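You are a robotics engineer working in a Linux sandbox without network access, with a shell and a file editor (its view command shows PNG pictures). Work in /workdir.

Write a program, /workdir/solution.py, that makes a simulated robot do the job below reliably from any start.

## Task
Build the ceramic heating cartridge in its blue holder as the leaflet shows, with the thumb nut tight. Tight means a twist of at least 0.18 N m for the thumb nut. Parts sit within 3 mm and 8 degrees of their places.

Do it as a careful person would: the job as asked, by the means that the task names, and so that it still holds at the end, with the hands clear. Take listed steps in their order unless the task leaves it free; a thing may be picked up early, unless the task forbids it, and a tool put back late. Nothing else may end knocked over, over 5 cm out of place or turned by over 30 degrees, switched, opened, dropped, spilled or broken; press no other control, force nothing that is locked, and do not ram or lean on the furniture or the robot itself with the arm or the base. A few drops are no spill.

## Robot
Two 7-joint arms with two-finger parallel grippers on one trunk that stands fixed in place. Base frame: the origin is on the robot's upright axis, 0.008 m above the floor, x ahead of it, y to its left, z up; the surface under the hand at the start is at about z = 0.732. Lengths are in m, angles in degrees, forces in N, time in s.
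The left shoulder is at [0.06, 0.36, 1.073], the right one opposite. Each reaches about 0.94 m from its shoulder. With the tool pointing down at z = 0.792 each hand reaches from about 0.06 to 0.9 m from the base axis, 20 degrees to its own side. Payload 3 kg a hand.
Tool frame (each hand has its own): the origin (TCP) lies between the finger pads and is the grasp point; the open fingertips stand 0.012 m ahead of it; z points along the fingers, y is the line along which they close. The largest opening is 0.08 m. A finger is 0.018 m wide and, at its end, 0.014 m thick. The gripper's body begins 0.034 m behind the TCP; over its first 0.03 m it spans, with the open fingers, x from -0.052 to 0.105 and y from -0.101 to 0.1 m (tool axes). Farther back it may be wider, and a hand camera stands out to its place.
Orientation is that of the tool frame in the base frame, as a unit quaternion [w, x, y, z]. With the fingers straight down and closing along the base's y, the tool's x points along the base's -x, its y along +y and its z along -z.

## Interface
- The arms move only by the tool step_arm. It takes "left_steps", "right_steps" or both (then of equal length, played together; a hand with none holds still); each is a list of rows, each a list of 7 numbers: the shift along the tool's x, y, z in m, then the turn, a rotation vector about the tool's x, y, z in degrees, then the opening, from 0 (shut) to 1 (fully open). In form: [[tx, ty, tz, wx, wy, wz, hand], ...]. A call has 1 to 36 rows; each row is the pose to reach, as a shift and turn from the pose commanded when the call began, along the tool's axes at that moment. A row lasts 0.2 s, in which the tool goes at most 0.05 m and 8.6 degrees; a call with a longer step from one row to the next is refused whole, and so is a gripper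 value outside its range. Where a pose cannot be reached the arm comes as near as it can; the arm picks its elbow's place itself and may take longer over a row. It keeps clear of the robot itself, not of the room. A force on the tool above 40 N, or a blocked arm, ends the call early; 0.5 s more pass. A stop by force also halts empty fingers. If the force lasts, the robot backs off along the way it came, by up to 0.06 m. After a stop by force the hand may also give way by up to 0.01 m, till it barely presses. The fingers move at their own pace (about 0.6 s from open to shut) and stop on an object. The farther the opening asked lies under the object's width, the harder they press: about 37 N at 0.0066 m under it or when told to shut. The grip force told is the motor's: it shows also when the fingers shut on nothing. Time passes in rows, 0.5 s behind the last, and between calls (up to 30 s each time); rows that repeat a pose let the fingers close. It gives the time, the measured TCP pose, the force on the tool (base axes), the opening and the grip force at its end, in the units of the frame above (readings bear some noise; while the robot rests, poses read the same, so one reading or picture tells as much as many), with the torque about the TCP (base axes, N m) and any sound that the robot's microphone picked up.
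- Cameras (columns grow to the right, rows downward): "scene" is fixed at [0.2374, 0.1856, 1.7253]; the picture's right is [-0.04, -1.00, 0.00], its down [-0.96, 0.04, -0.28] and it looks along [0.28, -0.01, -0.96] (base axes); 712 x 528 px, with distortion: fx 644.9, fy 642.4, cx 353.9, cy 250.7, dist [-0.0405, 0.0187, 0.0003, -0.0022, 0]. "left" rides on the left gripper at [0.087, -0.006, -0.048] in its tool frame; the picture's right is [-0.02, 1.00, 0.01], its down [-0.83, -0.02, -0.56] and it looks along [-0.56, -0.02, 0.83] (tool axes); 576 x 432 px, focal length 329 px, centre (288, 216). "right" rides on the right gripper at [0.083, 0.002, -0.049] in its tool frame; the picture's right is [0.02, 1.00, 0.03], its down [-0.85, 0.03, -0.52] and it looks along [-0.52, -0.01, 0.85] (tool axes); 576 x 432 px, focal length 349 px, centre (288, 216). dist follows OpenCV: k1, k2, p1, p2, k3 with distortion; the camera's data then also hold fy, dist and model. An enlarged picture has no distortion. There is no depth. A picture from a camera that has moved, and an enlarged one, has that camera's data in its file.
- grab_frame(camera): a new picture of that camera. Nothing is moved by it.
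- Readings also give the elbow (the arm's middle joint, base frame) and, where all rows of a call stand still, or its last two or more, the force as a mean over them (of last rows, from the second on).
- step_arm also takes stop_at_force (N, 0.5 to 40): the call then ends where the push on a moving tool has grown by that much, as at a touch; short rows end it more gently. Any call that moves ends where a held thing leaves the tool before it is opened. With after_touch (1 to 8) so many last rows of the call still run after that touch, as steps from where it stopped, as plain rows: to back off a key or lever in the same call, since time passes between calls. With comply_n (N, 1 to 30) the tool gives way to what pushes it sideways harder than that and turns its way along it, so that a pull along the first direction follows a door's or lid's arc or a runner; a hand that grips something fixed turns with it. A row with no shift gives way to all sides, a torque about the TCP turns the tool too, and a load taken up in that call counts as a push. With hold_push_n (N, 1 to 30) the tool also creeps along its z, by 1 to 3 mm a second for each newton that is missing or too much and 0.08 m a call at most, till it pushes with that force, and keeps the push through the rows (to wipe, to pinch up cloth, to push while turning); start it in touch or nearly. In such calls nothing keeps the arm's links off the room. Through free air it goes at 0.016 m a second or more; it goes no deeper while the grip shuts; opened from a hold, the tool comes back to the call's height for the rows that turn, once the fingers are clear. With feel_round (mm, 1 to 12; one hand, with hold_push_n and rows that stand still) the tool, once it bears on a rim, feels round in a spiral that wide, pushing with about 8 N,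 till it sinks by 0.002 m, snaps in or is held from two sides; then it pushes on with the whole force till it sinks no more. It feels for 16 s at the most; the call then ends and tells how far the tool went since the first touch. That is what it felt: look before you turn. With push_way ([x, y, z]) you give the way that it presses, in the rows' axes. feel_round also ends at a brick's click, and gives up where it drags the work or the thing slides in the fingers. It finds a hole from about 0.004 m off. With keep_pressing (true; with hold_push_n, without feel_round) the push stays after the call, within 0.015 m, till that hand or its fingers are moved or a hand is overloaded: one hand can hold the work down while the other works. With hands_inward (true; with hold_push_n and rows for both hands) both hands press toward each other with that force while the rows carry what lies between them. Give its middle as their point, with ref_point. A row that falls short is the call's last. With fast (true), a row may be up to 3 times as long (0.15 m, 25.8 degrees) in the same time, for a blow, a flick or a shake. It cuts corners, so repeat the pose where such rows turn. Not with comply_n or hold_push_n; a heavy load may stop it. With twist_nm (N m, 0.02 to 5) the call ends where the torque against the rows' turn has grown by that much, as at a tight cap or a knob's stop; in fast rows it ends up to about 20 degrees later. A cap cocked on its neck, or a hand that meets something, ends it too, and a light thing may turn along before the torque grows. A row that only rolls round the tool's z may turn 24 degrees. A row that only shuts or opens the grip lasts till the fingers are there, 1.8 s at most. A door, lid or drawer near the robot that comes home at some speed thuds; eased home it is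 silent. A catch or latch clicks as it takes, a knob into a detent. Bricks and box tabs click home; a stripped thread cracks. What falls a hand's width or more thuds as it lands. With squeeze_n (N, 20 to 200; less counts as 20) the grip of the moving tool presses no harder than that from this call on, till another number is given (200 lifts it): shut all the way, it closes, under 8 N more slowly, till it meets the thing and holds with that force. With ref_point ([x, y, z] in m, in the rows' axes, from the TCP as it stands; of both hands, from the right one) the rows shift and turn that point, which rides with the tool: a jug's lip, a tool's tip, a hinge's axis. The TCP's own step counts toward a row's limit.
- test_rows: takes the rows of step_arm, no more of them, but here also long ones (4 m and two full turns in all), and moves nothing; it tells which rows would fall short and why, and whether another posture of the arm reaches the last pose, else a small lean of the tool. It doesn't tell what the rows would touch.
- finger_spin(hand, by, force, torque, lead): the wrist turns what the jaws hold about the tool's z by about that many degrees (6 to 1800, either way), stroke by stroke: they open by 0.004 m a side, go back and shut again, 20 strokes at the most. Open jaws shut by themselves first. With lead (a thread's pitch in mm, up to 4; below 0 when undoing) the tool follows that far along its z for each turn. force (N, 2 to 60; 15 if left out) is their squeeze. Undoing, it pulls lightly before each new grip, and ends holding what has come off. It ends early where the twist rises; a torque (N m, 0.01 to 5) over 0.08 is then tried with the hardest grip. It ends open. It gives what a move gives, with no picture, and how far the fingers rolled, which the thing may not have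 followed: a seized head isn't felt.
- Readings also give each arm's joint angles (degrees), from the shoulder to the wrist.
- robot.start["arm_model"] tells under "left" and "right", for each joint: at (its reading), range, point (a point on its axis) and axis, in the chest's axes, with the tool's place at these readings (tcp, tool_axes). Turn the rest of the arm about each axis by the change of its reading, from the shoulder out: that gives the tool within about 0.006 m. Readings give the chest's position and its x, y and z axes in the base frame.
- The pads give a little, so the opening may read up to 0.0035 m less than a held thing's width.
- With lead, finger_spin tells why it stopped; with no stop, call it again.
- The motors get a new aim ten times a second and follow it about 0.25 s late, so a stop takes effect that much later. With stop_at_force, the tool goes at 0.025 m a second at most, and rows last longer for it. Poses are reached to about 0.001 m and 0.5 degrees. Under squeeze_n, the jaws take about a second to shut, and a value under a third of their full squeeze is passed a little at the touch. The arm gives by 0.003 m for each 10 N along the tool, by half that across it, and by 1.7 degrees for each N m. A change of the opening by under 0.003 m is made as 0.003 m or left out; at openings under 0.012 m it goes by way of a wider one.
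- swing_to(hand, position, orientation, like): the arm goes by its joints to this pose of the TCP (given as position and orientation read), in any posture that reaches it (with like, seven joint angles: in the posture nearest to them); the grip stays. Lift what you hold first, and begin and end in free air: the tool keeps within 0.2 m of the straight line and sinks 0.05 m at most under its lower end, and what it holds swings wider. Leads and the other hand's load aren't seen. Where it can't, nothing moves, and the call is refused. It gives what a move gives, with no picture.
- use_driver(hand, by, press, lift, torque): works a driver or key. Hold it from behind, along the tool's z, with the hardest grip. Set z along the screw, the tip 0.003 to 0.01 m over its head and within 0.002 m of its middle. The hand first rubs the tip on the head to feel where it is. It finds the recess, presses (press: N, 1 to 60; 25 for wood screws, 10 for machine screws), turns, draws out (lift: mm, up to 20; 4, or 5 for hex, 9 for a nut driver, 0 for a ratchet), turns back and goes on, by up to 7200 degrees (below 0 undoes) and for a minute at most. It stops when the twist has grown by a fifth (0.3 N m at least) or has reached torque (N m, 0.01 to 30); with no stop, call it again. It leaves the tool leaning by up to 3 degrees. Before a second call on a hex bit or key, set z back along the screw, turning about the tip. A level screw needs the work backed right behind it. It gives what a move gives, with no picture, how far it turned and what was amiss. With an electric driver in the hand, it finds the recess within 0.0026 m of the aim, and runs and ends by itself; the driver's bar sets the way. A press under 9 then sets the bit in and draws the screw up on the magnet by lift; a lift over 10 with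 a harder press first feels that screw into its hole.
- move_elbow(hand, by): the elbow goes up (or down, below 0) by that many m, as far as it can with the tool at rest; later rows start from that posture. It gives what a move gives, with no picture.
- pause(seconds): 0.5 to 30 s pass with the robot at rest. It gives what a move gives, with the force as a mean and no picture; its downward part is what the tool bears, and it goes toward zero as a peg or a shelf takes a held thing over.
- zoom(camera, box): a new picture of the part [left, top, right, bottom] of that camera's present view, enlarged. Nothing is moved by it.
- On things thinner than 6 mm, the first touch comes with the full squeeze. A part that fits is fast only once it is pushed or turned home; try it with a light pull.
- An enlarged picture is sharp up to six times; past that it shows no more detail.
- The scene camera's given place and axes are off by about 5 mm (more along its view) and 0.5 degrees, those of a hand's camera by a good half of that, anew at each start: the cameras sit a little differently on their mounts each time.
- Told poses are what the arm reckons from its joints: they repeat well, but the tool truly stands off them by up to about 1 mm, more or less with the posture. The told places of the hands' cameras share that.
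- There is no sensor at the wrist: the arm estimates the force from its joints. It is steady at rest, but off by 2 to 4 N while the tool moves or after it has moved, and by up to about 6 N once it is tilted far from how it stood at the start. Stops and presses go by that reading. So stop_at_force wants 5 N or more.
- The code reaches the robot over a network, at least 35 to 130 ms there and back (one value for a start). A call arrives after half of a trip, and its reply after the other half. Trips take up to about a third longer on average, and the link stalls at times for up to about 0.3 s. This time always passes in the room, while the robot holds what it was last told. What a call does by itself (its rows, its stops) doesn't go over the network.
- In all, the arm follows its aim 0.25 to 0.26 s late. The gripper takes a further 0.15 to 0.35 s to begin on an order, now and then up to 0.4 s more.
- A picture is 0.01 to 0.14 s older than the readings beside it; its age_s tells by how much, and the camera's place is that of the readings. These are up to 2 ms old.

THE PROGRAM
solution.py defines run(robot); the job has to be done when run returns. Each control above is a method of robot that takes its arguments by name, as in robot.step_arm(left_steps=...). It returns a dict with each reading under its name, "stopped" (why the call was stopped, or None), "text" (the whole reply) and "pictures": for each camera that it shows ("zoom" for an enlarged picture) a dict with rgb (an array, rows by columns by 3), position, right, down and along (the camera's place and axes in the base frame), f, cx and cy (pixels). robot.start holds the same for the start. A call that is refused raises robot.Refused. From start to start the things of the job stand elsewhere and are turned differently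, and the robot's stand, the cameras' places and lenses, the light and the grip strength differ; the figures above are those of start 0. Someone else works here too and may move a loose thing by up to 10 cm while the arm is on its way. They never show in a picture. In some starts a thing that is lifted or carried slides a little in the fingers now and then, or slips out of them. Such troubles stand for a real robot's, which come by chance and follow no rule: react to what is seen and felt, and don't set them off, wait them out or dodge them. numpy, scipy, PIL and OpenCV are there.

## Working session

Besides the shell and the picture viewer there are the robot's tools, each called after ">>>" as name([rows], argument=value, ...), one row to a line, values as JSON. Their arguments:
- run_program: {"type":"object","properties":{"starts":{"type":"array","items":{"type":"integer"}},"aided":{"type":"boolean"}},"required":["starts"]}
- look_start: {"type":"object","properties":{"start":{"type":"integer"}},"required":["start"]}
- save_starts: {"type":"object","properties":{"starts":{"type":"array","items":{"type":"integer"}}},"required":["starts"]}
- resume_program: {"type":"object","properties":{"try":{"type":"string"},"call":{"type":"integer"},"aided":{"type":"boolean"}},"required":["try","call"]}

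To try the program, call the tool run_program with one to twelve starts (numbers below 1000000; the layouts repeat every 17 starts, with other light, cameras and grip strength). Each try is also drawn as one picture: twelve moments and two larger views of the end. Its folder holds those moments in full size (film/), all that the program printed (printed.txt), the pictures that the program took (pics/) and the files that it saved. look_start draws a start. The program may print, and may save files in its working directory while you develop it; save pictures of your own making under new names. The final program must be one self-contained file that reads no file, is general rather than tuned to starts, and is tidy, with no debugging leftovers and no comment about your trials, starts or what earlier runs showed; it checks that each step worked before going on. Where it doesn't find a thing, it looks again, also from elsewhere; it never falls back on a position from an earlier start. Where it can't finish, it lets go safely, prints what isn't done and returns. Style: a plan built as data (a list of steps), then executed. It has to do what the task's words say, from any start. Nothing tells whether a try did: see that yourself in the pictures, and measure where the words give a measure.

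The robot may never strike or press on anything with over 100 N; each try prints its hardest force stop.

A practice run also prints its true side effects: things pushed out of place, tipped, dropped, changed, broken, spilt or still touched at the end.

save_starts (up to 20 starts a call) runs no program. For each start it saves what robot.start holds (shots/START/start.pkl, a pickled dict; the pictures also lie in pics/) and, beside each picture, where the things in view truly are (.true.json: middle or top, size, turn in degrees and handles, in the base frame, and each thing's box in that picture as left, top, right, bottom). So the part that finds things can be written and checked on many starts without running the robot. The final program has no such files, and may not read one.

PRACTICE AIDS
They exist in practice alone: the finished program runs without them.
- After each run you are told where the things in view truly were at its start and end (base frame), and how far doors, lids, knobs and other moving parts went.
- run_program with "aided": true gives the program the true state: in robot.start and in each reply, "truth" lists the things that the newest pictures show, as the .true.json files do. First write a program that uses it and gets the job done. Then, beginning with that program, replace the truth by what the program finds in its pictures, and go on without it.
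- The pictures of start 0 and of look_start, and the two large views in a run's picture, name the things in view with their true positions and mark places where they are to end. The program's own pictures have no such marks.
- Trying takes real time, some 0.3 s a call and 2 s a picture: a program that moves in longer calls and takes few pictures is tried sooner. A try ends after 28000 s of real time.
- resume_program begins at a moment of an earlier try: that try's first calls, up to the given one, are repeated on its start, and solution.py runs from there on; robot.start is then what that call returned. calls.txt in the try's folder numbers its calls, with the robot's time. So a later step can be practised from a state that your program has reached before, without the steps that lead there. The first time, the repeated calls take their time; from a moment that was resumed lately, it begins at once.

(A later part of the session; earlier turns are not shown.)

```bash
cd /workdir && cat src/30_vision.py src/32_finding.py
```

```text
# ---------------------------------------------------------------- pictures

def camera_pose(picture):
    axes = np.c_[picture["right"], picture["down"], picture["along"]]
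    return Pose(np.array(picture["position"]) * 1000, Rotation.from_matrix(axes).as_matrix())


class View:
    """A picture without distortion and the pose of the camera that took it."""

    # Brightness counts for less than hue, so that shadows and wood grain make weaker edges.
    CHANNELS = np.array([[0.33, 0.33, 0.33], [1.5, -1.5, 0], [0.6, 0.6, -1.2]], np.float32)

    def __init__(self, picture, pose):
        self.pose, self.focal = pose, picture["f"]
        self.centre = np.array([picture["cx"], picture["cy"]]) - 0.5
        self.rgb = np.asarray(picture["rgb"], np.uint8)
        self.field = cv2.GaussianBlur(np.log(self.rgb + np.float32(25)) @ self.CHANNELS.T, (0, 0), 0.9)
        self.clear = np.zeros(self.rgb.shape[:2], np.uint8)
        self.clear[2:-2, 2:-2] = 1

    def grain(self):
        """How steep the field gets from noise alone, which is worst in the dark."""
        ripple = np.linalg.norm(cv2.Sobel(self.field, -1, 1, 1), axis=2)
        return np.float32(cv2.medianBlur(np.uint8(np.minimum(ripple * 2000, 255)), 31)) / 2000

    def project(self, points):
        local = self.pose.local(points)
        return self.focal * local[..., :2] / np.maximum(local[..., 2:], 1.0) + self.centre

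    def meet(self, pixels, height):
        """Where the lines of sight through these pixels reach that height."""
        ray = np.insert(pixels - self.centre, 2, self.focal, axis=-1) @ self.pose.R.T
        return self.pose.p + ray * (height - self.pose.p[2]) / np.minimum(ray[..., 2:], -1.0)

    def pixel_size(self, point):
        return max(self.pose.local(point)[2], 1.0) / self.focal

    def nearness(self, point):
        """How much this view counts for something at a point; it is 1 at a quarter of a metre."""
        return (250 / np.linalg.norm(point - self.pose.p)) ** 2

    def hide(self, corners):
        """Leaves out what lies behind a convex body, such as a finger."""
        pixels = np.clip(self.project(corners), -2e4, 2e4).astype(np.int32)
        cv2.fillConvexPoly(self.clear, cv2.convexHull(pixels), 0)

    @staticmethod
    def sample(image, pixels):
        grid = np.atleast_2d(pixels[..., 0], pixels[..., 1])
        values = cv2.remap(image, *np.float32(grid), cv2.INTER_LINEAR, borderMode=cv2.BORDER_REPLICATE)
        return values.reshape(pixels.shape[:-1] + image.shape[2:])

    def shows(self, points):
        return self.sample(self.clear, self.project(points)) > 0

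    def colour(self, points):
        return np.median(self.sample(self.rgb, self.project(points)), axis=0) + 1.0

    def outline(self, shape, pose, scale):
        rows = shape.outline(pose.local(self.pose.p) / scale)
        return pose.place(rows[:, :3] * scale), rows[:, 3:] @ pose.R.T

    def nearest_edges(self, points, directions, reach):
        """For each point: the normal in the picture, the way to the edge in pixels, its strength."""
        pixels = self.project(points)
        along = unit(self.project(points + 0.1 * directions) - pixels)
        normal = along[:, ::-1] * [1, -1]
        steps = np.arange(-int(reach) - 3, int(reach) + 4)
        track = pixels[:, None] + normal[:, None] * steps[:, None]
        profile = sum(self.sample(self.field, track + along[:, None] * k) for k in (-1.5, 0, 1.5)) / 3
        slope = np.linalg.norm(profile[:, 2:] - profile[:, :-2], axis=2)
        before, middle, after = slope[:, :-2], slope[:, 1:-1], slope[:, 2:]
        merit = (np.minimum(middle, 0.2) + 0.1 * middle) * (middle >= before) * (middle >= after)
        best = np.arange(len(points)), np.argmax(merit * np.exp(-0.5 * (steps[2:-2] / reach) ** 2), axis=1)
        bend = np.minimum((before - 2 * middle + after)[best], -1e-6)
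        offset = steps[2:-2][best[1]] + np.clip(0.5 * (before - after)[best] / bend, -1, 1)
        floor = np.maximum(2.2 * self.sample(self.grain, pixels), 0.02)
        return normal, offset, np.clip((merit[best] - floor) / 0.06, 0, 1)


class EdgeMap:
    """The edges of a view, laid out on a square piece of a plane, for matching outlines."""

    def __init__(self, view, plane, half, grid):
        self.view, self.plane, self.grid, self.half = view, plane, grid, int(half / grid)
        steps = np.arange(-self.half, self.half + 1) * grid
        x, y = np.meshgrid(steps, steps)
        self.points = plane.place(np.dstack([x, y, 0 * x]))
        pixels = view.project(self.points)
        blur = max(0.45 * grid / view.pixel_size(plane.p), 0.3)
        flat = view.sample(cv2.GaussianBlur(view.field, (0, 0), blur), pixels)
        slope = cv2.Sobel(flat, -1, 1, 0, scale=1 / 8) + 1j * cv2.Sobel(flat, -1, 0, 1, scale=1 / 8)
        edges = (slope ** 2).sum(axis=2)
        edges *= cv2.erode(view.sample(view.clear, pixels), np.ones((3, 3), np.uint8))
        energy = abs(edges)
        floor = 0.03 ** 2 + (0.02 * grid) ** 2
        edges *= 1 / np.sqrt((energy + floor) * (cv2.dilate(energy, np.ones((5, 5))) + floor))
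        self.edges = np.dstack([edges.real, edges.imag]).astype(np.float32)

    def cells(self, points):
        """Where the lines of sight through these points meet the plane."""
        eye = self.plane.local(self.view.pose.p)
        ray = self.plane.local(points) - eye
        return (eye[:2] - ray[..., :2] * eye[2] / ray[..., 2:]) / self.grid + self.half

    def match(self, shape, pose, scale, span):
        """How well the outline matches for each shift in the plane, up to span either way."""
        points, directions = self.view.outline(shape, pose, scale)
        cells = self.cells(points)
        normal = unit(self.cells(points + 0.1 * directions) - cells) @ [1j, -1]
        cells = np.round(cells).astype(int)
        low, size, reach = cells.min(axis=0), np.ptp(cells, axis=0) + 1, int(span / self.grid)
        template = np.zeros((size[1], size[0], 2), np.float32)
        np.add.at(template, tuple((cells - low).T[::-1]), np.c_[(normal ** 2).real, (normal ** 2).imag])
        window = cv2.warpAffine(self.edges, np.c_[np.eye(2), reach - low], tuple(map(int, size + 2 * reach)),
                                flags=cv2.INTER_NEAREST)
        return cv2.matchTemplate(window, template, cv2.TM_CCORR) / len(points)

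    def peaks(self, shape, poses, scale, span, least=-1.0, most=1):
        """The best (score, pose) matches among these poses and their shifts."""
        scores = np.array([self.match(shape, pose, scale, span) for pose in poses])
        best, reach, found = scores.max(axis=0), int(span / self.grid), []
        while len(found) < most and best.max() > least:
            row, column = np.unravel_index(np.argmax(best), best.shape)
            shift = self.plane.R @ [column - reach, row - reach, 0] * self.grid
            found.append((float(best[row, column]), poses[np.argmax(scores[:, row, column])].shifted(shift)))
            cv2.circle(best, (int(column), int(row)), int(shape.radius / self.grid), -2.0, -1)
        return found


def search(view, shape, pose, scale, span, turns=(0,), grid=0.5):
    """The best match within span of a pose, trying these turns about the shape's own axis."""
    plane = pose @ Pose(UP * shape.face * scale)
    edges = EdgeMap(view, plane, span + 2.2 * shape.radius, grid)
    return edges.peaks(shape, [pose @ Pose(R=rotation(UP * turn)) for turn in turns], scale, span)[0][1]


ON_TABLE = (20, 20, 0.7, 0.05, 0.05, 20)
UPRIGHT = (20, 20, 0.5, 0.05, 0.05, 0.5)
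LEVEL = (20, 20, 20, 0.05, 0.05, 20)
FREE = (20, 20, 20, 10, 10, 20)


def fit(views, shape, pose, scale, freedom, reach=1.0):
    """Draws an outline onto the edges in the views; returns the pose and the share that fits.

    freedom tells how far the shape's face may plausibly shift and turn, along the base's axes.
    """
    stiffness, moved, support = np.diag(1 / np.square(freedom)), np.zeros(6), 0.0
    for within in np.geomspace(reach, 0.2, 7):
        pivot = pose.place(UP * shape.face * scale)
        rows = []
        for view in views:
            points, directions = view.outline(shape, pose, scale)
            seen = view.shows(points)
            if seen.mean() < 0.25:
                continue
            points, directions = points[seen], directions[seen]
            size = view.pixel_size(points.mean(axis=0))
            normal, offset, strength = view.nearest_edges(points, directions, max(within / size, 1.5))
            local = view.pose.local(points)
            sight = -(normal * local[:, :2]).sum(axis=1) / local[:, 2]
            across = np.c_[normal, sight] @ view.pose.R.T
            miss = offset * local[:, 2] / view.focal
            rows.append(np.c_[across, np.radians(np.cross(points - pivot, across)), miss, strength,
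                              abs(offset) < max(0.25 / size, 1.0)])
        if not rows:
            return pose, 0.0
        rows = np.vstack(rows)
        slopes, (miss, strength, close) = rows[:, :6], rows[:, 6:].T
        step = np.zeros(6)
        for _ in range(4):
            weight = strength / (1 + ((miss - slopes @ step) / (0.5 * within)) ** 2) / 0.3 ** 2
            step = np.linalg.solve(slopes.T * weight @ slopes + stiffness,
                                   slopes.T * weight @ miss - stiffness @ moved)
        pose, moved = pose.turned(step[3:], pivot).shifted(step[:3]), moved + step
        support = float(np.mean(close * np.minimum(2 * strength, 1)))
    return pose, support


# ---------------------------------------------------------------- finding things

def blueness(view):
    tone = np.log(cv2.GaussianBlur(np.float32(view.rgb), (0, 0), 1.5) + 4)
    return tone[..., 2] - tone[..., 0]


def find_holder(view):
    """The best match for the holder: its score, its rough pose and the kit's rough scale."""
    blue = blueness(view)
    blue = (blue > max(np.median(blue) + 0.5, 0.1)) & (view.clear > 0)
    _, _, stats, middles = cv2.connectedComponentsWithStats(np.uint8(blue))
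    matches = []
    for area, middle in zip(stats[1:, cv2.CC_STAT_AREA], middles[1:]):
        spot = view.meet(middle, BENCH_HEIGHT + POCKET_FLOOR)
        if 2500 < area * view.pixel_size(spot) ** 2 < 16000:
            edges = EdgeMap(view, Pose(spot), 120, 2.0)
            poses = [Pose(spot - UP * POCKET_FLOOR, rotation(UP * yaw)) for yaw in range(0, 180, 4)]
            matches += [(*edges.peaks(HOLDER, poses, scale, 36)[0], scale) for scale in np.arange(0.87, 1.18, 0.03)]
    return max(matches, key=lambda match: match[0], default=(0.0, None, 1.0))


def find_bench_edge(views, origin, outward):
    """How far the bench's top runs on from a point that way, or None."""
    distances = np.arange(120, 520, 2.0)
    points = origin + distances[:, None, None] * outward + np.outer(np.arange(-240, 160, 4), np.cross(outward, UP))
    steps = []
    for view in views:
        field = np.where(view.shows(points)[..., None], view.sample(view.field, view.project(points)), np.nan)
        steps.append(field[4:] - field[:-4])
    steps = np.ma.masked_invalid(np.hstack(steps))
    strength = np.linalg.norm(np.ma.median(steps, axis=1).filled(0), axis=1) * (steps[..., 0].count(axis=1) > 50)
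    first = np.argmax(strength > 0.6 * strength.max())
    return distances[first + 2 + np.argmax(strength[first:first + 5])] if strength.max() > 0.15 else None


def find_fixtures(views, bench):
    """Balls (x, y, z, radius) over the leaflet and the blue-footed equipment beside it.

    The views are laid out on the bench's top, where both show at their true foot. The leaflet
    leans back from there; the equipment rises straight up and reaches on behind its blue parts.
    """
    cell = 4
    back, aside = np.mgrid[-160:440:cell, -700:400:cell]
    points = bench.holder.p - back[..., None] * bench.front + aside[..., None] * bench.left
    tones = np.ma.array([view.sample(blueness(view), view.project(points)) for view in views],
                        mask=[~view.shows(points) for view in views])
    tone, away = np.ma.median(tones, axis=0).filled(-9), np.hypot(back, aside)
    wood, blue = np.median(tone[(away > 80) & (away < 160)]), np.percentile(tone[away < 40], 70)
    inside = (away > 80) & (bench.from_edges(points) > 8)

    def patches(mask, deep, wide):
        kernel = np.ones((deep // cell | 1, wide // cell | 1), np.uint8)
        return cv2.morphologyEx(np.uint8(mask), cv2.MORPH_OPEN, kernel, borderValue=0)

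    pale = patches(binary_fill_holes(inside & (back < 340) & (tone > max(0.6 * wood, wood + 0.18))), 44, 100)
    paper, outlines = np.zeros_like(pale), cv2.findContours(pale, cv2.RETR_EXTERNAL, cv2.CHAIN_APPROX_SIMPLE)[0]
    if outlines:
        cv2.fillConvexPoly(paper, cv2.convexHull(max(outlines, key=cv2.contourArea)), 1)
    height = (back - np.where(paper, back, 1e4).min(axis=0)) * LEAFLET_SLOPE
    coarse, fine = (back % 24 == 0) & (aside % 24 == 0), (back % 8 == 0) & (aside % 12 == 0)
    sheet = (height >= 0) & (height < LEAFLET_TOP) & (coarse | fine & (height < 90))
    feet = points[patches(inside & (height < 0) & (tone > 0.35 * wood + 0.65 * blue), 12, 12) > 0]
    feet = np.vstack([feet + unit(feet - bench.holder.p) * behind for behind in (15, 60, 105)])
    feet = feet[np.unique(feet // 24, axis=0, return_index=True)[1]]
    return np.vstack([balls(points[sheet] + np.outer(height[sheet], UP), 5 + height[sheet] / 16),
                      *(balls(feet + UP * level, 30) for level in (25, 75, 125))])


def spot_things(view, bench):
    """The places on the bench where a view shows sharp edges that run all ways, clearest first."""
    edges = EdgeMap(view, Pose(view.pose.p).at_height(bench.height), 500, 1.5)
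    on_top = edges.edges * (bench.from_edges(edges.points) > 6)[..., None]
    energy, mean = (cv2.GaussianBlur(field, (0, 0), 9 / edges.grid) for field in (np.linalg.norm(on_top, axis=2), on_top))
    busy = energy - np.linalg.norm(mean, axis=2)
    peaks = (busy == cv2.dilate(busy, np.ones((21, 21)))) & (busy > 0.19)
    places = view.meet(view.project(edges.points[peaks][np.argsort(-busy[peaks])]), bench.height + 14) - UP * 14
    return [place for place in places if bench.lies_open(place, view.pose.p)]


def has_grooves(view, face, scale):
    """Whether the face of a ceramic piece shows the eight dark notches of a winding."""
    spots = circle([0, 0, 0], 16.2, 16)[:, None, :3] + box_corners((-1, 0, 1), (-1, 0, 1), (0,)) * 1.2
    darkest = np.log(view.sample(view.rgb, view.project(face.place(spots * scale)))[..., 1].min(axis=1) + 20.0)
    return np.median(darkest[::2] - darkest[1::2]) > 0.25


def recognise(view, place, scale, span=24):
    """The kind and pose of the part that stands near a place, or None."""
    def trial(shape, guess):
        pose, support = fit([view], shape, guess, scale, ON_TABLE, 1.5)
        in_view = view.shows(view.outline(shape, pose, scale)[0]).mean()
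        return support * in_view - 0.04 * abs(pose.p[2] - place[2]), shape, pose

    def in_line(other):
        """Tries another shape, with its face on the same line of sight."""
        middle = view.meet(view.project(face.p), place[2] + other.face * scale)
        return trial(other, Pose(middle, face.R).at_height(place[2]))

    def likelier(coloured, pale, tint):
        by_shape = 2 * np.clip(view.nearness(place), 0.6, 4) * (coloured[0] - pale[0])
        return coloured if np.clip(tint - 0.2, -0.2, 0.7) + by_shape > 0 else pale

    def tone(frame, radius):
        return np.log(view.colour(frame.place(circle([0, 0, 0], radius * scale, 36)[:, :3])) + 8)

    turns = range(0, 180, 8)
    merit, shape, pose = max(
        (trial(shape, search(view, shape, Pose(place), scale, span, (0,) if shape in (WASHER, NUT) else turns, 0.8))
         for shape in (SPACER, END_PIECE, WASHER, NUT, HEAD_BLOCK)), key=lambda result: result[0])
    face = pose @ Pose(UP * shape.face * scale)
    (red, green, blue), wood = tone(face, 7.5), tone(pose, shape.radius + 16)
    if shape is HEAD_BLOCK:
        shape = HEAD
    elif not shape.pin_holes:
        merit, shape, pose = likelier(in_line(NUT), in_line(WASHER), green - blue)
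    elif has_grooves(view, face, scale):
        merit, shape, pose = in_line(SEGMENT)
    else:
        merit, shape, pose = likelier(in_line(END_PIECE), in_line(SPACER), red - blue - 0.7 * (green - wood[1]))
    return (shape, pose) if merit > 0.47 else None
```

```bash
cd /workdir && cat src/35_body.py src/40_arm.py src/45_bench.py src/50_pilot.py
```

```text
# ---------------------------------------------------------------- the robot's own body

def hand_boxes(opening):
    """The hand as boxes (x range, y range, z range) in the tool frame."""
    gap = opening / 2
    fingers = [box for side in (-1, 1) for box in (
        ((-9, 9), sorted((side * gap, side * (gap + 14))), (-10, 12)),
        ((-11, 11), sorted((side * (gap + 4), side * (gap + 27))), (-36, -10)))]
    body = [((-20, 20), (-101, 101), (-60, -35)), ((-34, 32), (-104, 104), (-135, -60)),
            ((-52, -20), (-20, 20), (-92, -39))]
    camera = [((32, 55), (-9, 9), (-108, -82)), ((55, 76), (-9, 9), (-96, -70)), ((75, 115), (-24, 24), (-88, -45))]
    return np.array(fingers + body + camera, float)


def box_gaps(boxes, points):
    """How far each point is from the nearest of the boxes."""
    points = points[..., None, :]
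    outside = np.maximum(np.maximum(boxes[..., 0] - points, points - boxes[..., 1]), 0)
    return np.sqrt(np.square(outside).sum(axis=-1).min(axis=-1))


class Linkage:
    """The joints of one arm. Its methods work on many postures at once."""

    LINK_RADII = np.array([60, 60, 60, 60, 50, 35, 35, 52, 55, 48, 50, 50, 45])

    def __init__(self, model, chest, side):
        self.inward = -1 if side == "left" else 1
        self.at, self.limits = np.array(model["at"]), np.array(model["range"]).T
        self.points = chest.place(np.array(model["point"]) * 1000)
        self.axes = unit(np.array(model["axis"]) @ chest.R.T)
        self.tool = chest @ Pose(np.array(model["tcp"]) * 1000, np.array(model["tool_axes"]).T)
        self.shoulder = self.points[1]
        self.span = np.linalg.norm(np.diff(self.points[[1, 3, 4]], axis=0), axis=1).sum()
        self.roll_sense = -np.sign(self.axes[6] @ self.tool.R[:, 2])

    def forward(self, joints):
        """The joints' points and axes, and the tool's position and axes."""
        R, shift, points, axes = np.tile(np.eye(3), (len(joints), 1, 1)), 0, [], []
        for point, axis, angles in zip(self.points, self.axes, (joints - self.at).T):
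            points.append(R @ point + shift)
            axes.append(R @ axis)
            R = R @ rotation(np.outer(angles, axis))
            shift = points[-1] - R @ point
        return np.array(points), np.array(axes), R @ self.tool.p + shift, R @ self.tool.R

    def follow(self, joints, positions, rotations, rounds=5):
        """The postures that the least turn of the joints leads to, and the leeway that is left in them.

        The leeway counts degrees to the joints' stops and mm to a stretched arm alike.
        """
        for _ in range(rounds):
            points, axes, p, R = self.forward(joints)
            error = np.c_[(positions - p) / 300, np.radians(rotation_vector(rotations @ R.swapaxes(1, 2)))]
            slopes = np.dstack([np.cross(axes, p - points) / 300, axes]).transpose(1, 2, 0)
            pull = np.linalg.solve(slopes @ slopes.swapaxes(1, 2) + 1e-3 * np.eye(6), error[..., None])
            joints = np.clip(joints + np.clip(np.degrees(slopes * pull).sum(axis=1), -25, 25), *self.limits)
        spare = np.minimum(joints - self.limits[0], self.limits[1] - joints).min(axis=1)
        stretch = np.linalg.norm(points[4] - self.shoulder, axis=1)
        leeway = np.minimum(spare - 3, self.span - stretch - 5)
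        return joints, np.where(np.linalg.norm(error, axis=1) < 0.006, leeway, -99)

    def links(self, joints):
        """The centres of balls of LINK_RADII that cover the arm from the elbow to the flange."""
        points, axes, p, R = self.forward(joints)
        elbow, wrist, across = points[3], points[4], axes[5] * self.inward
        back = axes[4] * np.sign(np.sum(axes[4] * (elbow - wrist), axis=1, keepdims=True))
        knuckle = p - R[..., 2] * np.sum(R[..., 2] * (p - wrist), axis=1, keepdims=True)
        forearm = [(300, 0), (220, 0), (180, 45), (130, 80), (70, 90), (0, 70), (0, 0)]
        return np.stack([elbow - 55 * axes[3], elbow + 55 * axes[3],
                         *(wrist + back * behind + across * beside for behind, beside in forearm),
                         (wrist + knuckle) / 2, *(knuckle + R[..., 2] * ahead for ahead in (-35, 15, 65))], axis=1)


# ---------------------------------------------------------------- arms

class Setback(Exception):
    """A step did not work out as expected; it may be tried again."""


class DeadEnd(Exception):
    """The job can't be finished."""


class Arm:
    """One arm with its gripper and its camera."""

    FULL_OPENING, ROWS_A_CALL = 80.0, 23

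    def __init__(self, robot, side, readings):
        self.robot, self.side, self.readings = robot, side, readings
        self.aim = self.pose
        self.opening = min(self.width, self.FULL_OPENING)
        self.lens = robot.grab_frame(camera=side)["pictures"][side]
        self.told_mount = self.pose.inverse() @ camera_pose(self.lens)
        self.mount_error = Pose()

    @property
    def pose(self):
        axes = Rotation.from_quat(np.roll(self.readings[f"{self.side}_orientation"], -1)).as_matrix()
        return Pose(np.array(self.readings[f"{self.side}_position"]) * 1000, axes)

    @property
    def width(self):
        return self.readings[f"{self.side}_width"] * 1000

    @property
    def force(self):
        return np.array(self.readings[f"{self.side}_force"])

    @property
    def joints(self):
        return np.array(self.readings[f"{self.side}_joint angles"], float)

    @property
    def mount(self):
        return self.told_mount @ self.mount_error

    def call(self, control, **arguments):
        reply = getattr(self.robot, control)(**arguments)
        self.readings.update(reply)
        self.aim = self.pose
        return reply

    def play(self, poses, **options):
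        """Runs through these poses, one a row. Returns why it was stopped, or None."""
        for first in range(0, len(poses), self.ROWS_A_CALL):
            start, part = self.aim, poses[first:first + self.ROWS_A_CALL]
            drift = poses[first - 1].inverse() @ start if first else Pose()
            steps = [start.inverse() @ pose @ drift.toward(Pose(), min(1.0, (k + 1) / min(len(part), 8)))
                     for k, pose in enumerate(part)]
            rows = [[*(step.p / 1000).tolist(), *rotation_vector(step.R).tolist(),
                     float(self.opening / self.FULL_OPENING)] for step in steps]
            reply = self.call("step_arm", **{f"{self.side}_steps": rows}, **options)
            if reply["stopped"]:
                return reply["stopped"]
            short = np.linalg.norm(self.pose.p - part[-1].p)
            if short > 12:
                return "the arm fell short"
            if short < 2 and np.linalg.norm(steps[-1].p) < 40:
                self.aim = part[-1].toward(self.pose, 0.5)
        return None

    def move(self, goal, pace=35.0, rest=0, **options):
        """Goes straight to a pose, at most pace mm a row."""
        step = self.aim.inverse() @ goal
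        count = int(max(np.linalg.norm(step.p) / pace, np.linalg.norm(rotation_vector(step.R)) / 7.5)) + 1
        return self.play([self.aim.toward(goal, (k + 1) / count) for k in range(count)] + [goal] * rest, **options)

    def set_opening(self, opening, **options):
        self.opening = float(np.clip(opening, 0, self.FULL_OPENING))
        self.play([self.aim] * 3, **options)

    def view(self, picture):
        """The view for a picture just taken, with the fingers left out."""
        view = View(picture, camera_pose(picture) @ self.mount_error)
        for side in (-1, 1):
            inner = side * (self.width / 2 - 0.5)
            view.hide(self.pose.place(np.vstack([
                box_corners((-10, 10), (inner, inner + side * 16), (-9, 13)),
                box_corners((-12, 12), (inner + side * 8, inner + side * 30), (-36,))])))
        return view

    def look(self, points=None, margin=0.0):
        """A picture from this hand, enlarged on the given points."""
        if points is None:
            return self.view(self.robot.grab_frame(camera=self.side)["pictures"][self.side])
        return self.view(zoom(self.robot, self.side, self.lens, self.pose @ self.mount, points, margin))


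def zoom(robot, camera, lens, pose, points, margin):
    """An enlarged picture that holds these points with a margin round them."""
    local = pose.local(np.atleast_2d(points))
    depth = np.maximum(local[:, 2:], 20.0)
    low, high = ((local[:, :2] + sign * margin) * lens["f"] / depth + [lens["cx"], lens["cy"]] for sign in (-1, 1))
    low, high = low.min(axis=0), high.max(axis=0)
    frame = np.array(lens["rgb"].shape[1::-1])
    size = frame * np.clip(np.max((high - low) / frame), 1 / 6, 0.9)
    corner = np.clip((low + high - size) / 2, 0, frame - size)
    return robot.zoom(camera=camera, box=[int(edge) for edge in (*corner, *(corner + size))])["pictures"]["zoom"]


# ---------------------------------------------------------------- what is known of the bench

class Thing:
    """A loose part: where it was last seen, and what each look took it for."""

    def __init__(self, pose):
        self.pose, self.votes, self.looks = pose, Counter(), 0

    @property
    def shape(self):
        return max(self.votes, key=self.votes.get)


class Bench:
    """The bench with the holder, the loose parts and what has been built so far."""

    UNSEEN_EDGE = 560.0

    def __init__(self):
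        self.height, self.scale = BENCH_HEIGHT, 1.0
        self.holder = self.head = None
        self.left_edge = self.front_edge = self.UNSEEN_EDGE
        self.fixtures = np.empty((0, 4))
        self.loose, self.stack = [], []

    @property
    def left(self):
        return heading(90 + wrap(self.holder.yaw - 90, 180))

    @property
    def front(self):
        return np.cross(UP, self.left)

    @property
    def travel_height(self):
        """The height at which a hand with a part in it passes over the rod."""
        return self.height + (POCKET_FLOOR + ROD_TOP + SPACER.height) * self.scale + 28

    @property
    def stack_top(self):
        """The height of the stack over the head's underside."""
        return (BLOCK_TOP + sum(shape.height for shape in self.stack)) * self.scale

    @property
    def bare_rod(self):
        return ROD_TOP * self.scale - self.stack_top

    def set_level(self, height, scale):
        self.height, self.scale = height, scale
        self.holder = self.holder.at_height(height)
        self.head = self.head and self.head.at_height(height + POCKET_FLOOR * scale)
        for thing in self.loose:
            thing.pose = thing.pose.at_height(height)

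    def from_edges(self, points):
        offset = points - self.holder.p
        return np.minimum(self.left_edge - offset @ self.left, self.front_edge - offset @ self.front)

    def from_wall(self, points):
        """The wall stands a finger's breadth beyond the bench's left edge."""
        return self.left_edge + 5 - (points - self.holder.p) @ self.left

    def lies_open(self, place, eye):
        """Whether a place is on the bench's free top, with nothing tall between it and an eye."""
        on_holder = np.all(abs(self.holder.local(place)[:2]) < np.array([56, 46]) * self.scale)
        rods = [thing.pose for thing in self.all_of(HEAD) if apart(thing.pose.p, place) > 40] + [self.head]
        return (self.from_edges(place) > 0 and apart(place, self.holder.p) < self.UNSEEN_EDGE and not on_holder
                and min(passing_gap(start, place, self.fixtures) for start in (eye, self.holder.p + UP * 20)) > 6
                and all(passing_gap(eye, place + UP * 14, self.bulk(HEAD, rod)) > 8 for rod in rods if rod))

    def bulk(self, shape, pose):
        own = shape.bulk() * self.scale
        return balls(pose.place(own[:, :3]), own[:, 3])

    def obstacles(self, but=None):
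        """Balls (x, y, z, radius) over everything on the bench but what stands at one place."""
        placed = [(thing.shape, thing.pose) for thing in self.loose] + self.built()
        placed = [(shape, pose) for shape, pose in placed if but is None or apart(pose.p, but) > 10]
        return np.vstack([self.fixtures, self.bulk(HOLDER, self.holder), *itertools.starmap(self.bulk, placed)])

    def built(self):
        """The shapes and poses of the parts in the holder, from the bottom up."""
        if self.head is None:
            return []
        levels = np.cumsum([0, BLOCK_TOP, *(shape.height for shape in self.stack)]) * self.scale
        return [(shape, self.head.shifted(UP * level)) for shape, level in zip([HEAD, *self.stack], levels)]

    def all_of(self, shape):
        return [thing for thing in self.loose if thing.shape is shape]

    def note(self, shape, pose, weight):
        """Enters a sighting; whatever was thought to stand in its way has evidently gone."""
        thing = next((thing for thing in self.loose if apart(thing.pose.p, pose.p) < 12), Thing(pose))
        thing.pose = pose.at_height(self.height)
        thing.votes[shape] += weight * (1 if shape in (SPACER, WASHER) else 2)  # glare can make any kind look pale
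        thing.looks += 1
        self.loose = [other for other in self.loose if apart(other.pose.p, pose.p) > 25] + [thing]
        return thing


# ---------------------------------------------------------------- moving over the bench

class Worker(Arm):
    """An arm that knows the bench and thinks its moves through before it makes them."""

    MARGIN = 3.0

    def __init__(self, robot, side, readings, bench):
        super().__init__(robot, side, readings)
        chest = Pose(np.array(readings["chest position"]) * 1000, np.array(readings["chest axes"]).T)
        self.linkage = Linkage(readings["arm_model"][side], chest, side)
        self.bench, self.partner = bench, None
        self.load = self.grip = None  # the thing in the fingers, and its pose in the tool frame
        self.calibrated = False

    @property
    def home(self):
        """Where the arm waits, out of its partner's way."""
        shoulder = Pose(self.linkage.shoulder).at_height(BENCH_HEIGHT + 360).p
        if self.side == "right":
            return np.array([*(shoulder + [390, -90, 0]), 20, 0])
        inward = max(230 - self.bench.from_wall(shoulder), 0)
        return np.array([*(shoulder - self.bench.front * 440 - self.bench.left * inward), -45, 0])

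    @property
    def held(self):
        return self.pose @ self.grip

    def bulk(self):
        links = balls(self.linkage.links(self.joints[None])[0], Linkage.LINK_RADII + 25)
        return np.vstack([links, balls([self.pose.place(UP * -70)], 150)])

    def raised(self, stances, height):
        """The stances lifted to a height, and drawn in a little where the arm is stretched far."""
        lift, inward = np.maximum(height - stances[:, 2:3], 0), self.linkage.shoulder[:2] - stances[:, :2]
        slant = np.clip((np.linalg.norm(inward, axis=1, keepdims=True) - 700) / 400, 0, 0.2)
        return np.c_[stances[:, :2] + unit(inward) * slant * lift, stances[:, 2:]] + RISE * lift

    def route(self, joints, start, goal, height):
        """The corners of the ways up, across and down, turning as the wrist's range allows."""
        shoulder = self.linkage.shoulder[:2]
        swing = wrap(bearing(goal[:, :2] - shoulder) - bearing(start[:, :2] - shoulder))
        middle = start[:, 3] + swing + self.linkage.roll_sense * (self.linkage.limits[:, 6].mean() - joints[:, 6])
        goal = np.c_[goal[:, :3], middle + wrap(goal[:, 3] - middle), goal[:, 4]]
        straight = ((apart(start, goal) < 12) & (abs(goal - start)[:, 3:].max(axis=1) < 12))[:, None]
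        return [start, *(np.where(straight, start, self.raised(stance, height)) for stance in (start, goal)), goal]

    def room_for_hand(self, stances, opening, obstacles):
        """How far the hand keeps from the obstacles and the wall in each stance."""
        positions, axes, boxes = stances[:, :3], tool_axes(*stances[:, 3:].T), hand_boxes(opening)
        offsets = obstacles[:, :3] - positions[:, None]
        rows, columns = np.nonzero(np.linalg.norm(offsets + 50 * axes[:, None, :, 2], axis=2) < 170 + obstacles[:, 3])
        local = np.einsum("ni,nij->nj", offsets[rows, columns], axes[rows])
        corners = np.vstack([box_corners(*box) for box in boxes])
        room = self.bench.from_wall(positions[:, None] + corners @ axes.swapaxes(1, 2)).min(axis=1)
        np.minimum.at(room, rows, box_gaps(boxes, local) - obstacles[columns, 3])
        return room

    def room_for_links(self, joints, obstacles):
        centres = self.linkage.links(joints)
        tall = obstacles[obstacles[:, 2] > self.bench.height + 70]
        gaps = (cdist(centres.reshape(-1, 3), tall[:, :3]) - tall[:, 3]).min(axis=1).reshape(len(joints), -1)
        gaps = np.min([gaps, self.bench.from_wall(centres), centres[..., 2] - self.bench.height - 20], axis=0)
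        return (gaps - Linkage.LINK_RADII - 8).min(axis=1)

    def rehearse(self, stops, height=None):
        """The least room on each of many tours, negative where the arm can't make it.

        A stop is (a stance for each tour, the opening on the way there, a place that may be touched).
        """
        count = len(stops[0][0])
        joints, stance = np.tile(self.joints, (count, 1)), np.tile(self.pose.stance, (count, 1))
        room = np.full(count, 30.0)
        for goal, opening, touching in stops:
            obstacles = np.vstack([self.bench.obstacles(but=touching), self.partner.bulk()])
            for corner in self.route(joints, stance, goal, height or self.bench.travel_height)[1:]:
                steps = int(np.ceil(np.max(abs(corner - stance) / [45, 45, 60, 20, 20]) - 1e-3))
                for stance in np.linspace(stance, corner, steps + 1)[1:]:
                    joints, leeway = self.linkage.follow(joints, stance[:, :3], tool_axes(*stance[:, 3:].T))
                    room = np.min([room, leeway, self.room_for_links(joints, obstacles),
                                   self.room_for_hand(stance, opening, obstacles)], axis=0)
                if room.max() < 0:
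                    return room
        return room

    def travel(self, goal, touching=None, height=None):
        """Goes up, across and down to a stance, by way of the home stance if need be."""
        for tour in ([goal], [self.home, goal]):
            if self.rehearse([(stop[None], self.width, touching) for stop in tour], height)[0] >= 0:
                for stop in tour:
                    self.glide(stop, height)
                return
        raise Setback(f"the {self.side} arm has no free way to {goal[:3].round()}")

    def glide(self, goal, height=None):
        """Follows the route to a stance without asking whether it is free."""
        corners = np.vstack(self.route(self.joints[None], self.aim.stance[None], goal[None],
                                       height or self.bench.travel_height))
        pace, poses = 25 if self.load else 35, []
        for start, end in zip(corners, corners[1:]):
            rows = max(np.linalg.norm((end - start)[:3]) / pace, np.linalg.norm((end - start)[3:]) / 7)
            poses += [Pose.of(stance) for stance in np.linspace(start, end, int(rows + 1.999))[1:]]
        stopped = self.play(poses)
        if stopped:
            raise Setback(f"the {self.side} arm was stopped on its way: {stopped}")

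    def rise(self):
        """Goes up to where the hand clears everything on the bench."""
        if self.pose.p[2] < self.bench.travel_height - 2:
            self.move(Pose.of(self.raised(self.aim.stance[None], self.bench.travel_height)[0]), 12)

    def relax(self):
        """Turns the elbow back up, the raised hand staying put, when it has crept round to one side."""
        if abs(self.joints[2]) < 20:
            return
        self.rise()
        obstacles = np.vstack([self.bench.obstacles(), self.partner.bulk()])
        for _ in range(round(abs(self.joints[2]) / 22)):
            twist = np.clip(self.joints[2], -22, 22)
            joints, leeway = self.linkage.follow(self.joints[None] + [twist, 0, -twist, 0, 0, 0, 0],
                                                 self.pose.p[None], self.pose.R[None], rounds=8)
            if leeway[0] < 5 or self.room_for_links(joints, obstacles)[0] < 0:
                return
            self.call("swing_to", hand=self.side, position=self.readings[f"{self.side}_position"],
                      orientation=self.readings[f"{self.side}_orientation"], like=joints[0].tolist())

    def vantage(self, point, height, yaw, lean=0.0, off_centre=(0, 0)):
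        """The stance at a height from which the camera has a point in view."""
        camera = Pose(R=tool_axes(yaw, lean)) @ self.mount
        sight = camera.R @ [*off_centre, 1]
        return np.array([*(point - camera.p - sight * (point[2] - camera.p[2] - height) / sight[2]), yaw, lean])

    def tour(self, stances):
        """Stops at those of the stances that can be reached, in one sweep of the wrist."""
        stances, count = np.array(stances), len(stances)
        now = np.tile(self.pose.stance, (count, 1))
        turn = self.route(np.tile(self.joints, (count, 1)), now, stances, 0)[-1][:, 3] - now[:, 3]
        for stance in stances[np.argsort(turn if turn.min() + turn.max() > 0 else -turn)]:
            self.relax()
            if len(self.reachable([stance])):
                self.glide(stance)
                yield stance

    def reachable(self, stances):
        stances = np.array(stances)
        return stances[self.rehearse([(stances, self.width, None)]) > 12]
```

```bash
cd /workdir && cat src/55_survey.py src/60_grasp.py src/80_plan.py
```

```text
# ---------------------------------------------------------------- getting to know the bench

SURVEY_HEIGHT = BENCH_HEIGHT + 330
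# For calibrating: the tool's lean, its height (from 0 to 1), and where in the picture the thing is to lie.
VANTAGES = ((0, 0.0, (0, 0)), (45, 0.8, (-0.25, -0.1)), (-20, 0.5, (0.25, -0.35)), (35, 0.1, (0.1, 0.1)),
            (0, 1.0, (-0.1, -0.4)))


def measure(arm, shape, pose, freedom, span=6, turns=(0,)):
    """Takes an enlarged picture of a thing near a pose; returns its pose and the share that fits."""
    scale = arm.bench.scale
    view = arm.look(pose.place(UP * shape.face * scale * 0.6), shape.radius * scale + span + 5)
    if span:
        pose = search(view, shape, pose, scale, span, turns, grid=0.5 if shape.radius < 30 else 1.0)
    return fit([view], shape, pose, scale, freedom, 1.5 if span else 1.0)


def calibrate(arm, shape, pose, low, high):
    """Looks at a thing from all round, and finds the camera's seat that makes the views agree.

    Returns the thing's pose and the kit's scale.
    """
    scale, stances = arm.bench.scale, []
    middle, span = pose.place(UP * shape.face * scale), 10 if arm.calibrated else 24
    for number, (lean, rise, off_centre) in enumerate(VANTAGES):
        free = arm.reachable([arm.vantage(middle, low + rise * (high - low), yaw + 70 * number, lean, off_centre)
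                              for yaw in range(0, 360, 30)])
        stances += list(free[::max((len(free) + 1) // 2, 1)])
    views = [(arm.pose @ arm.told_mount, arm.look(middle, shape.radius * scale + span)) for _ in arm.tour(stances)]
    for span in (span, 4, 2):
        sightings = []
        for camera, view in views:
            found = search(view, shape, pose, scale, span, (-2, 0, 2), grid=shape.radius / 50)
            found, support = fit([view], shape, found, scale, FREE, 1.5)
            if support > 0.4:
                sightings.append((camera, view.pose.inverse() @ found @ Pose(UP * shape.face * scale)))
        if len(sightings) < 5:
            raise Setback(f"the {shape.name} was not seen clearly from enough sides")
        error, face, factor, scatter = reconcile(sightings)
        scale *= factor
        pose = face.shifted(-UP * shape.face * scale)
        for camera, view in views:
            view.pose = camera @ error
    if scatter > 1 + (high - pose.p[2]) / 200:
        raise Setback(f"the views of the {shape.name} don't agree")
    arm.mount_error, arm.calibrated = error, True
    return pose, scale


def reconcile(sightings):
    """From (told camera pose, level face as seen by it): the camera's error, the face's pose,
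    the factor by which all is larger than assumed, and how far the sightings still scatter."""
    def faces(guess):
        poses = [camera @ Pose(guess[:3], rotation(guess[3:6])) @ Pose(seen.p * guess[6], seen.R)
                 for camera, seen in sightings]
        yaws = poses[0].yaw + wrap(np.array([pose.yaw for pose in poses]) - poses[0].yaw)
        return np.array([pose.p for pose in poses]), yaws, np.degrees([pose.R[:2, 2] for pose in poses])

    def disagreement(guess):
        places, yaws, tilts = faces(guess)
        return np.r_[(places - places.mean(axis=0)).ravel() / 0.4, (yaws - yaws.mean()) / 0.2, tilts.ravel() / 0.4,
                     guess[:3] / 5, guess[3:6] / 0.4]

    best = least_squares(disagreement, [0, 0, 0, 0, 0, 0, 1.0], x_scale="jac").x
    best = least_squares(disagreement, best, loss="soft_l1", f_scale=2, x_scale="jac").x
    places, yaws, _ = faces(best)
    face = Pose(np.median(places, axis=0), rotation(UP * np.median(yaws)))
    return Pose(best[:3], rotation(best[3:6])), face, best[6], np.median(np.linalg.norm(places - face.p, axis=1))


def scan(arm, view, near=None, looks=2):
    """Takes a close look at whatever a view shows that isn't well known, and anew at all near one place."""
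    bench = arm.bench
    spots = spot_things(view, bench)

    def bare(place):
        return all(apart(spot, place) > 34 for spot in spots)

    def doubtful(thing):
        place = thing.pose.p
        return (view.shows(circle(place + UP * 14, 22, 8)[:, :3]).mean() > 0.7 and bench.lies_open(place, view.pose.p)
                and (thing.looks < looks or bare(place) or near is not None and apart(place, near) < 130))

    sure = [thing for thing in bench.loose if not doubtful(thing)]
    for place in [thing.pose.p for thing in bench.loose if thing not in sure] + spots:
        if any(apart(place, thing.pose.p) < thing.shape.radius + 12 for thing in sure):
            continue
        found = recognise(arm.look(place + UP * 12, 50), place, bench.scale)
        if found and all(apart(found[1].p, thing.pose.p) > 25 for thing in sure):
            sure.append(bench.note(*found, view.nearness(place)))
        bench.loose = [thing for thing in bench.loose
                       if thing in sure or apart(thing.pose.p, place) > 1 or thing.looks > 1 and not bare(place)]


def panorama(arm, centre, yaws):
    """Views all round from above a place on the bench."""
    for _ in arm.tour([[*(centre + heading(yaw) * 80)[:2], SURVEY_HEIGHT, yaw, 0] for yaw in yaws]):
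        yield arm.look()


def look_for(arm, wanted, first=None):
    """Looks the bench over, from one station after another, till the wanted parts are known."""
    bench = arm.bench
    stations = [bench.holder.p + bench.left * aside + bench.front * forth
                for aside, forth in ((0, 0), (-220, 60), (140, 40), (-60, 150), (-120, -60))]
    if first is not None:
        for stance in arm.reachable([arm.vantage(first, bench.travel_height, arm.pose.yaw + turn, 15)
                                     for turn in (0, 60, -60, 120, -120)])[:2]:
            arm.travel(stance)
            scan(arm, arm.look(), first)
            if not missing(bench, wanted):
                return
    for number, station in enumerate(stations):
        for view in panorama(arm, station, bearing(bench.left) + np.arange(0, 360, 60) + 20 * number):
            scan(arm, view, looks=2 + number)
            if not missing(bench, wanted):
                return


def missing(bench, wanted):
    return list((Counter(wanted) - Counter(thing.shape for thing in bench.loose)).elements())


# ---------------------------------------------------------------- choosing a grasp

HOVER = 45.0
LEANS = (45, 30, 15, 0, -10, -20)
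GENTLE_FALL = 75.0


@dataclass
class Transfer:
    """How a thing is taken, and how far it is turned on the way to its goal."""
    thing: Thing
    grasp: np.ndarray
    turn: float


def approach_opening(shape, scale):
    return 34.0 if shape is HEAD else 2 * shape.radius * scale + 14


def guided_depth(grip, scale):
    """How far a held part can be led down the rod before the rod or a pin would meet the hand."""
    depths = np.arange(0.0, ROD_TOP)
    ends = np.array([[0, 0, ROD_TOP], [-PIN_OFFSET, 0, PIN_TOP], [PIN_OFFSET, 0, PIN_TOP]]) - UP * ROD_TOP
    gaps = box_gaps(hand_boxes(0)[4:], grip.place(ends * scale + depths[:, None, None] * UP))
    free = np.all(gaps > np.array([ROD_RADIUS, PIN_RADIUS, PIN_RADIUS]) + 2.5, axis=1)
    return depths[np.argmin(np.append(free, False)) - 1]


def grasps(thing, scale, leans):
    """The stances in which the fingers could take a thing."""
    shape, stances = thing.shape, []
    for lean, yaw in itertools.product(leans, range(0, 360, 15)):
        fingertip = 12 * np.cos(np.radians(lean)) + 9 * abs(np.sin(np.radians(lean)))
        if shape is HEAD:
            height = PIN_TOP * scale + fingertip + 5
        else:
            height = max(shape.height * scale - (4 if shape.pin_holes else 1), fingertip + 1.5)
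        stances.append([*(thing.pose.p + UP * height + heading(yaw) * 3 * (shape in CERAMICS and lean > 30)), yaw, lean])
    return np.array(stances)


def plan_transfer(arm, things, goal, keyed, leans, onto_rod=False, most_fall=GENTLE_FALL):
    """The best way to bring one of the things to a goal pose, or None.

    A keyed thing has to arrive turned like the goal, give or take half a turn. With onto_rod the
    goal is the rod's tip, and the thing is led down till it has no more than most_fall left to slide.
    """
    bench, best, least_cost = arm.bench, None, np.inf
    for thing in things:
        opening, options = approach_opening(thing.shape, bench.scale), []
        stances = grasps(thing, bench.scale, leans)
        rooms = arm.room_for_hand(stances, opening, bench.obstacles(but=thing.pose.p))
        for stance in stances[rooms >= arm.MARGIN]:
            grip, depth, fall = Pose.of(stance).inverse() @ thing.pose, 0, 0
            if onto_rod:
                depth = min(guided_depth(grip, bench.scale), bench.bare_rod)
                fall = bench.bare_rod - depth
                if fall > most_fall:
                    continue
            cost = max(fall - 40, 0) + abs(stance[4]) / 2 + abs(wrap(stance[3] - arm.pose.yaw)) / 20
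            for turn in wrap(goal.yaw - thing.pose.yaw + np.array([0, 180])) if keyed else (0, -70, 70, -140, 140):
                end = Pose(goal.p - UP * depth, thing.pose.turned(UP * turn).R) @ grip.inverse()
                options.append((cost + abs(turn) / 30, stance, turn, end.stance))
        options.sort(key=lambda option: option[0])
        for first in range(0, len(options), 60):
            costs, starts, turns, ends = map(np.array, zip(*options[first:first + 60]))
            if costs[0] >= least_cost - 5:
                break
            over_goal = sighting_stance(ends, bench) if onto_rod else ends + RISE * HOVER
            rooms = arm.rehearse([(starts + RISE * HOVER, opening, None), (starts, opening, thing.pose.p),
                                  (starts + RISE * HOVER, opening, thing.pose.p), (over_goal, opening, thing.pose.p),
                                  (ends, opening, goal.p)])
            costs = np.where(rooms >= arm.MARGIN, costs + 2 * np.maximum(15 - rooms, 0), np.inf)
            if costs.min() < least_cost:
                best, least_cost = Transfer(thing, starts[costs.argmin()], turns[costs.argmin()]), costs.min()
    return best


def sighting_stance(stance, bench):
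    """The stance over the rod from which the camera sees the tip past the held part."""
    aside = np.insert(heading(stance[..., 3]), [3, 3], 0, axis=-1) * np.clip(stance[..., 4:] * 1.2, 0, 55)
    return stance + aside + RISE * (bench.travel_height - 6 - stance[..., 2:3])


def free_places(bench, arms):
    """Places round the holder to put a thing down, the roomiest and the handiest for these arms first."""
    places = np.vstack([circle(bench.holder.p, radius, 18)[:, :3] for radius in (140, 180, 220)])
    obstacles = bench.obstacles()
    room = np.minimum((apart(places[:, None], obstacles) - obstacles[:, 3]).min(axis=1), bench.from_edges(places) - 20)
    strain = np.max([abs(apart(places, arm.linkage.shoulder) - 540) for arm in arms], axis=0)
    return [places[index] for index in np.argsort(strain / 4 - np.minimum(room, 90)) if room[index] > 40]


# ---------------------------------------------------------------- the plan

@dataclass(frozen=True)
class Step:
    title: str
    action: Callable
    arguments: tuple = ()
    check: Callable = None


STACK = (SPACER, SPACER, SEGMENT, SEGMENT, SEGMENT, SEGMENT, END_PIECE, WASHER, NUT)
PLAN = [
    Step("find the holder", Job.find_holder),
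    Step("survey the bench", Job.survey),
    Step("find the parts", Job.find_parts),
    Step("calibrate the camera from close by", Job.sharpen_sight),
    Step("seat the terminal head in the holder", Job.seat_head, check=Job.check_top_part),
    *(Step(f"put a {shape.name} on the rod", Job.thread, (shape,), Job.check_top_part) for shape in STACK),
    Step("screw the thumb nut tight", Job.tighten_nut, check=Job.check_nut),
    Step("take the hands away", Job.stand_clear),
]
ATTEMPTS = 4


def carry_out(job, step, refusal):
    """Does a step and checks it, trying again after a setback. Tells whether it worked."""
    for attempt in range(ATTEMPTS):
        try:
            if attempt:
                job.recover()
            step.action(job, *step.arguments)
            if step.check:
                step.check(job)
            return True
        except (Setback, DeadEnd, refusal) as trouble:
            print(f"Trouble with '{step.title}': {trouble}")
            if isinstance(trouble, DeadEnd):
                break
    return False


def run(robot):
    job = Job(robot, [HEAD, *STACK])
    for number, step in enumerate(PLAN):
        if not carry_out(job, step, robot.Refused):
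            with contextlib.suppress(Setback, DeadEnd, robot.Refused):
                job.recover()
            print("Not done:", "; ".join(step.title for step in PLAN[number:]))
            return
        print("Done:", step.title)
```

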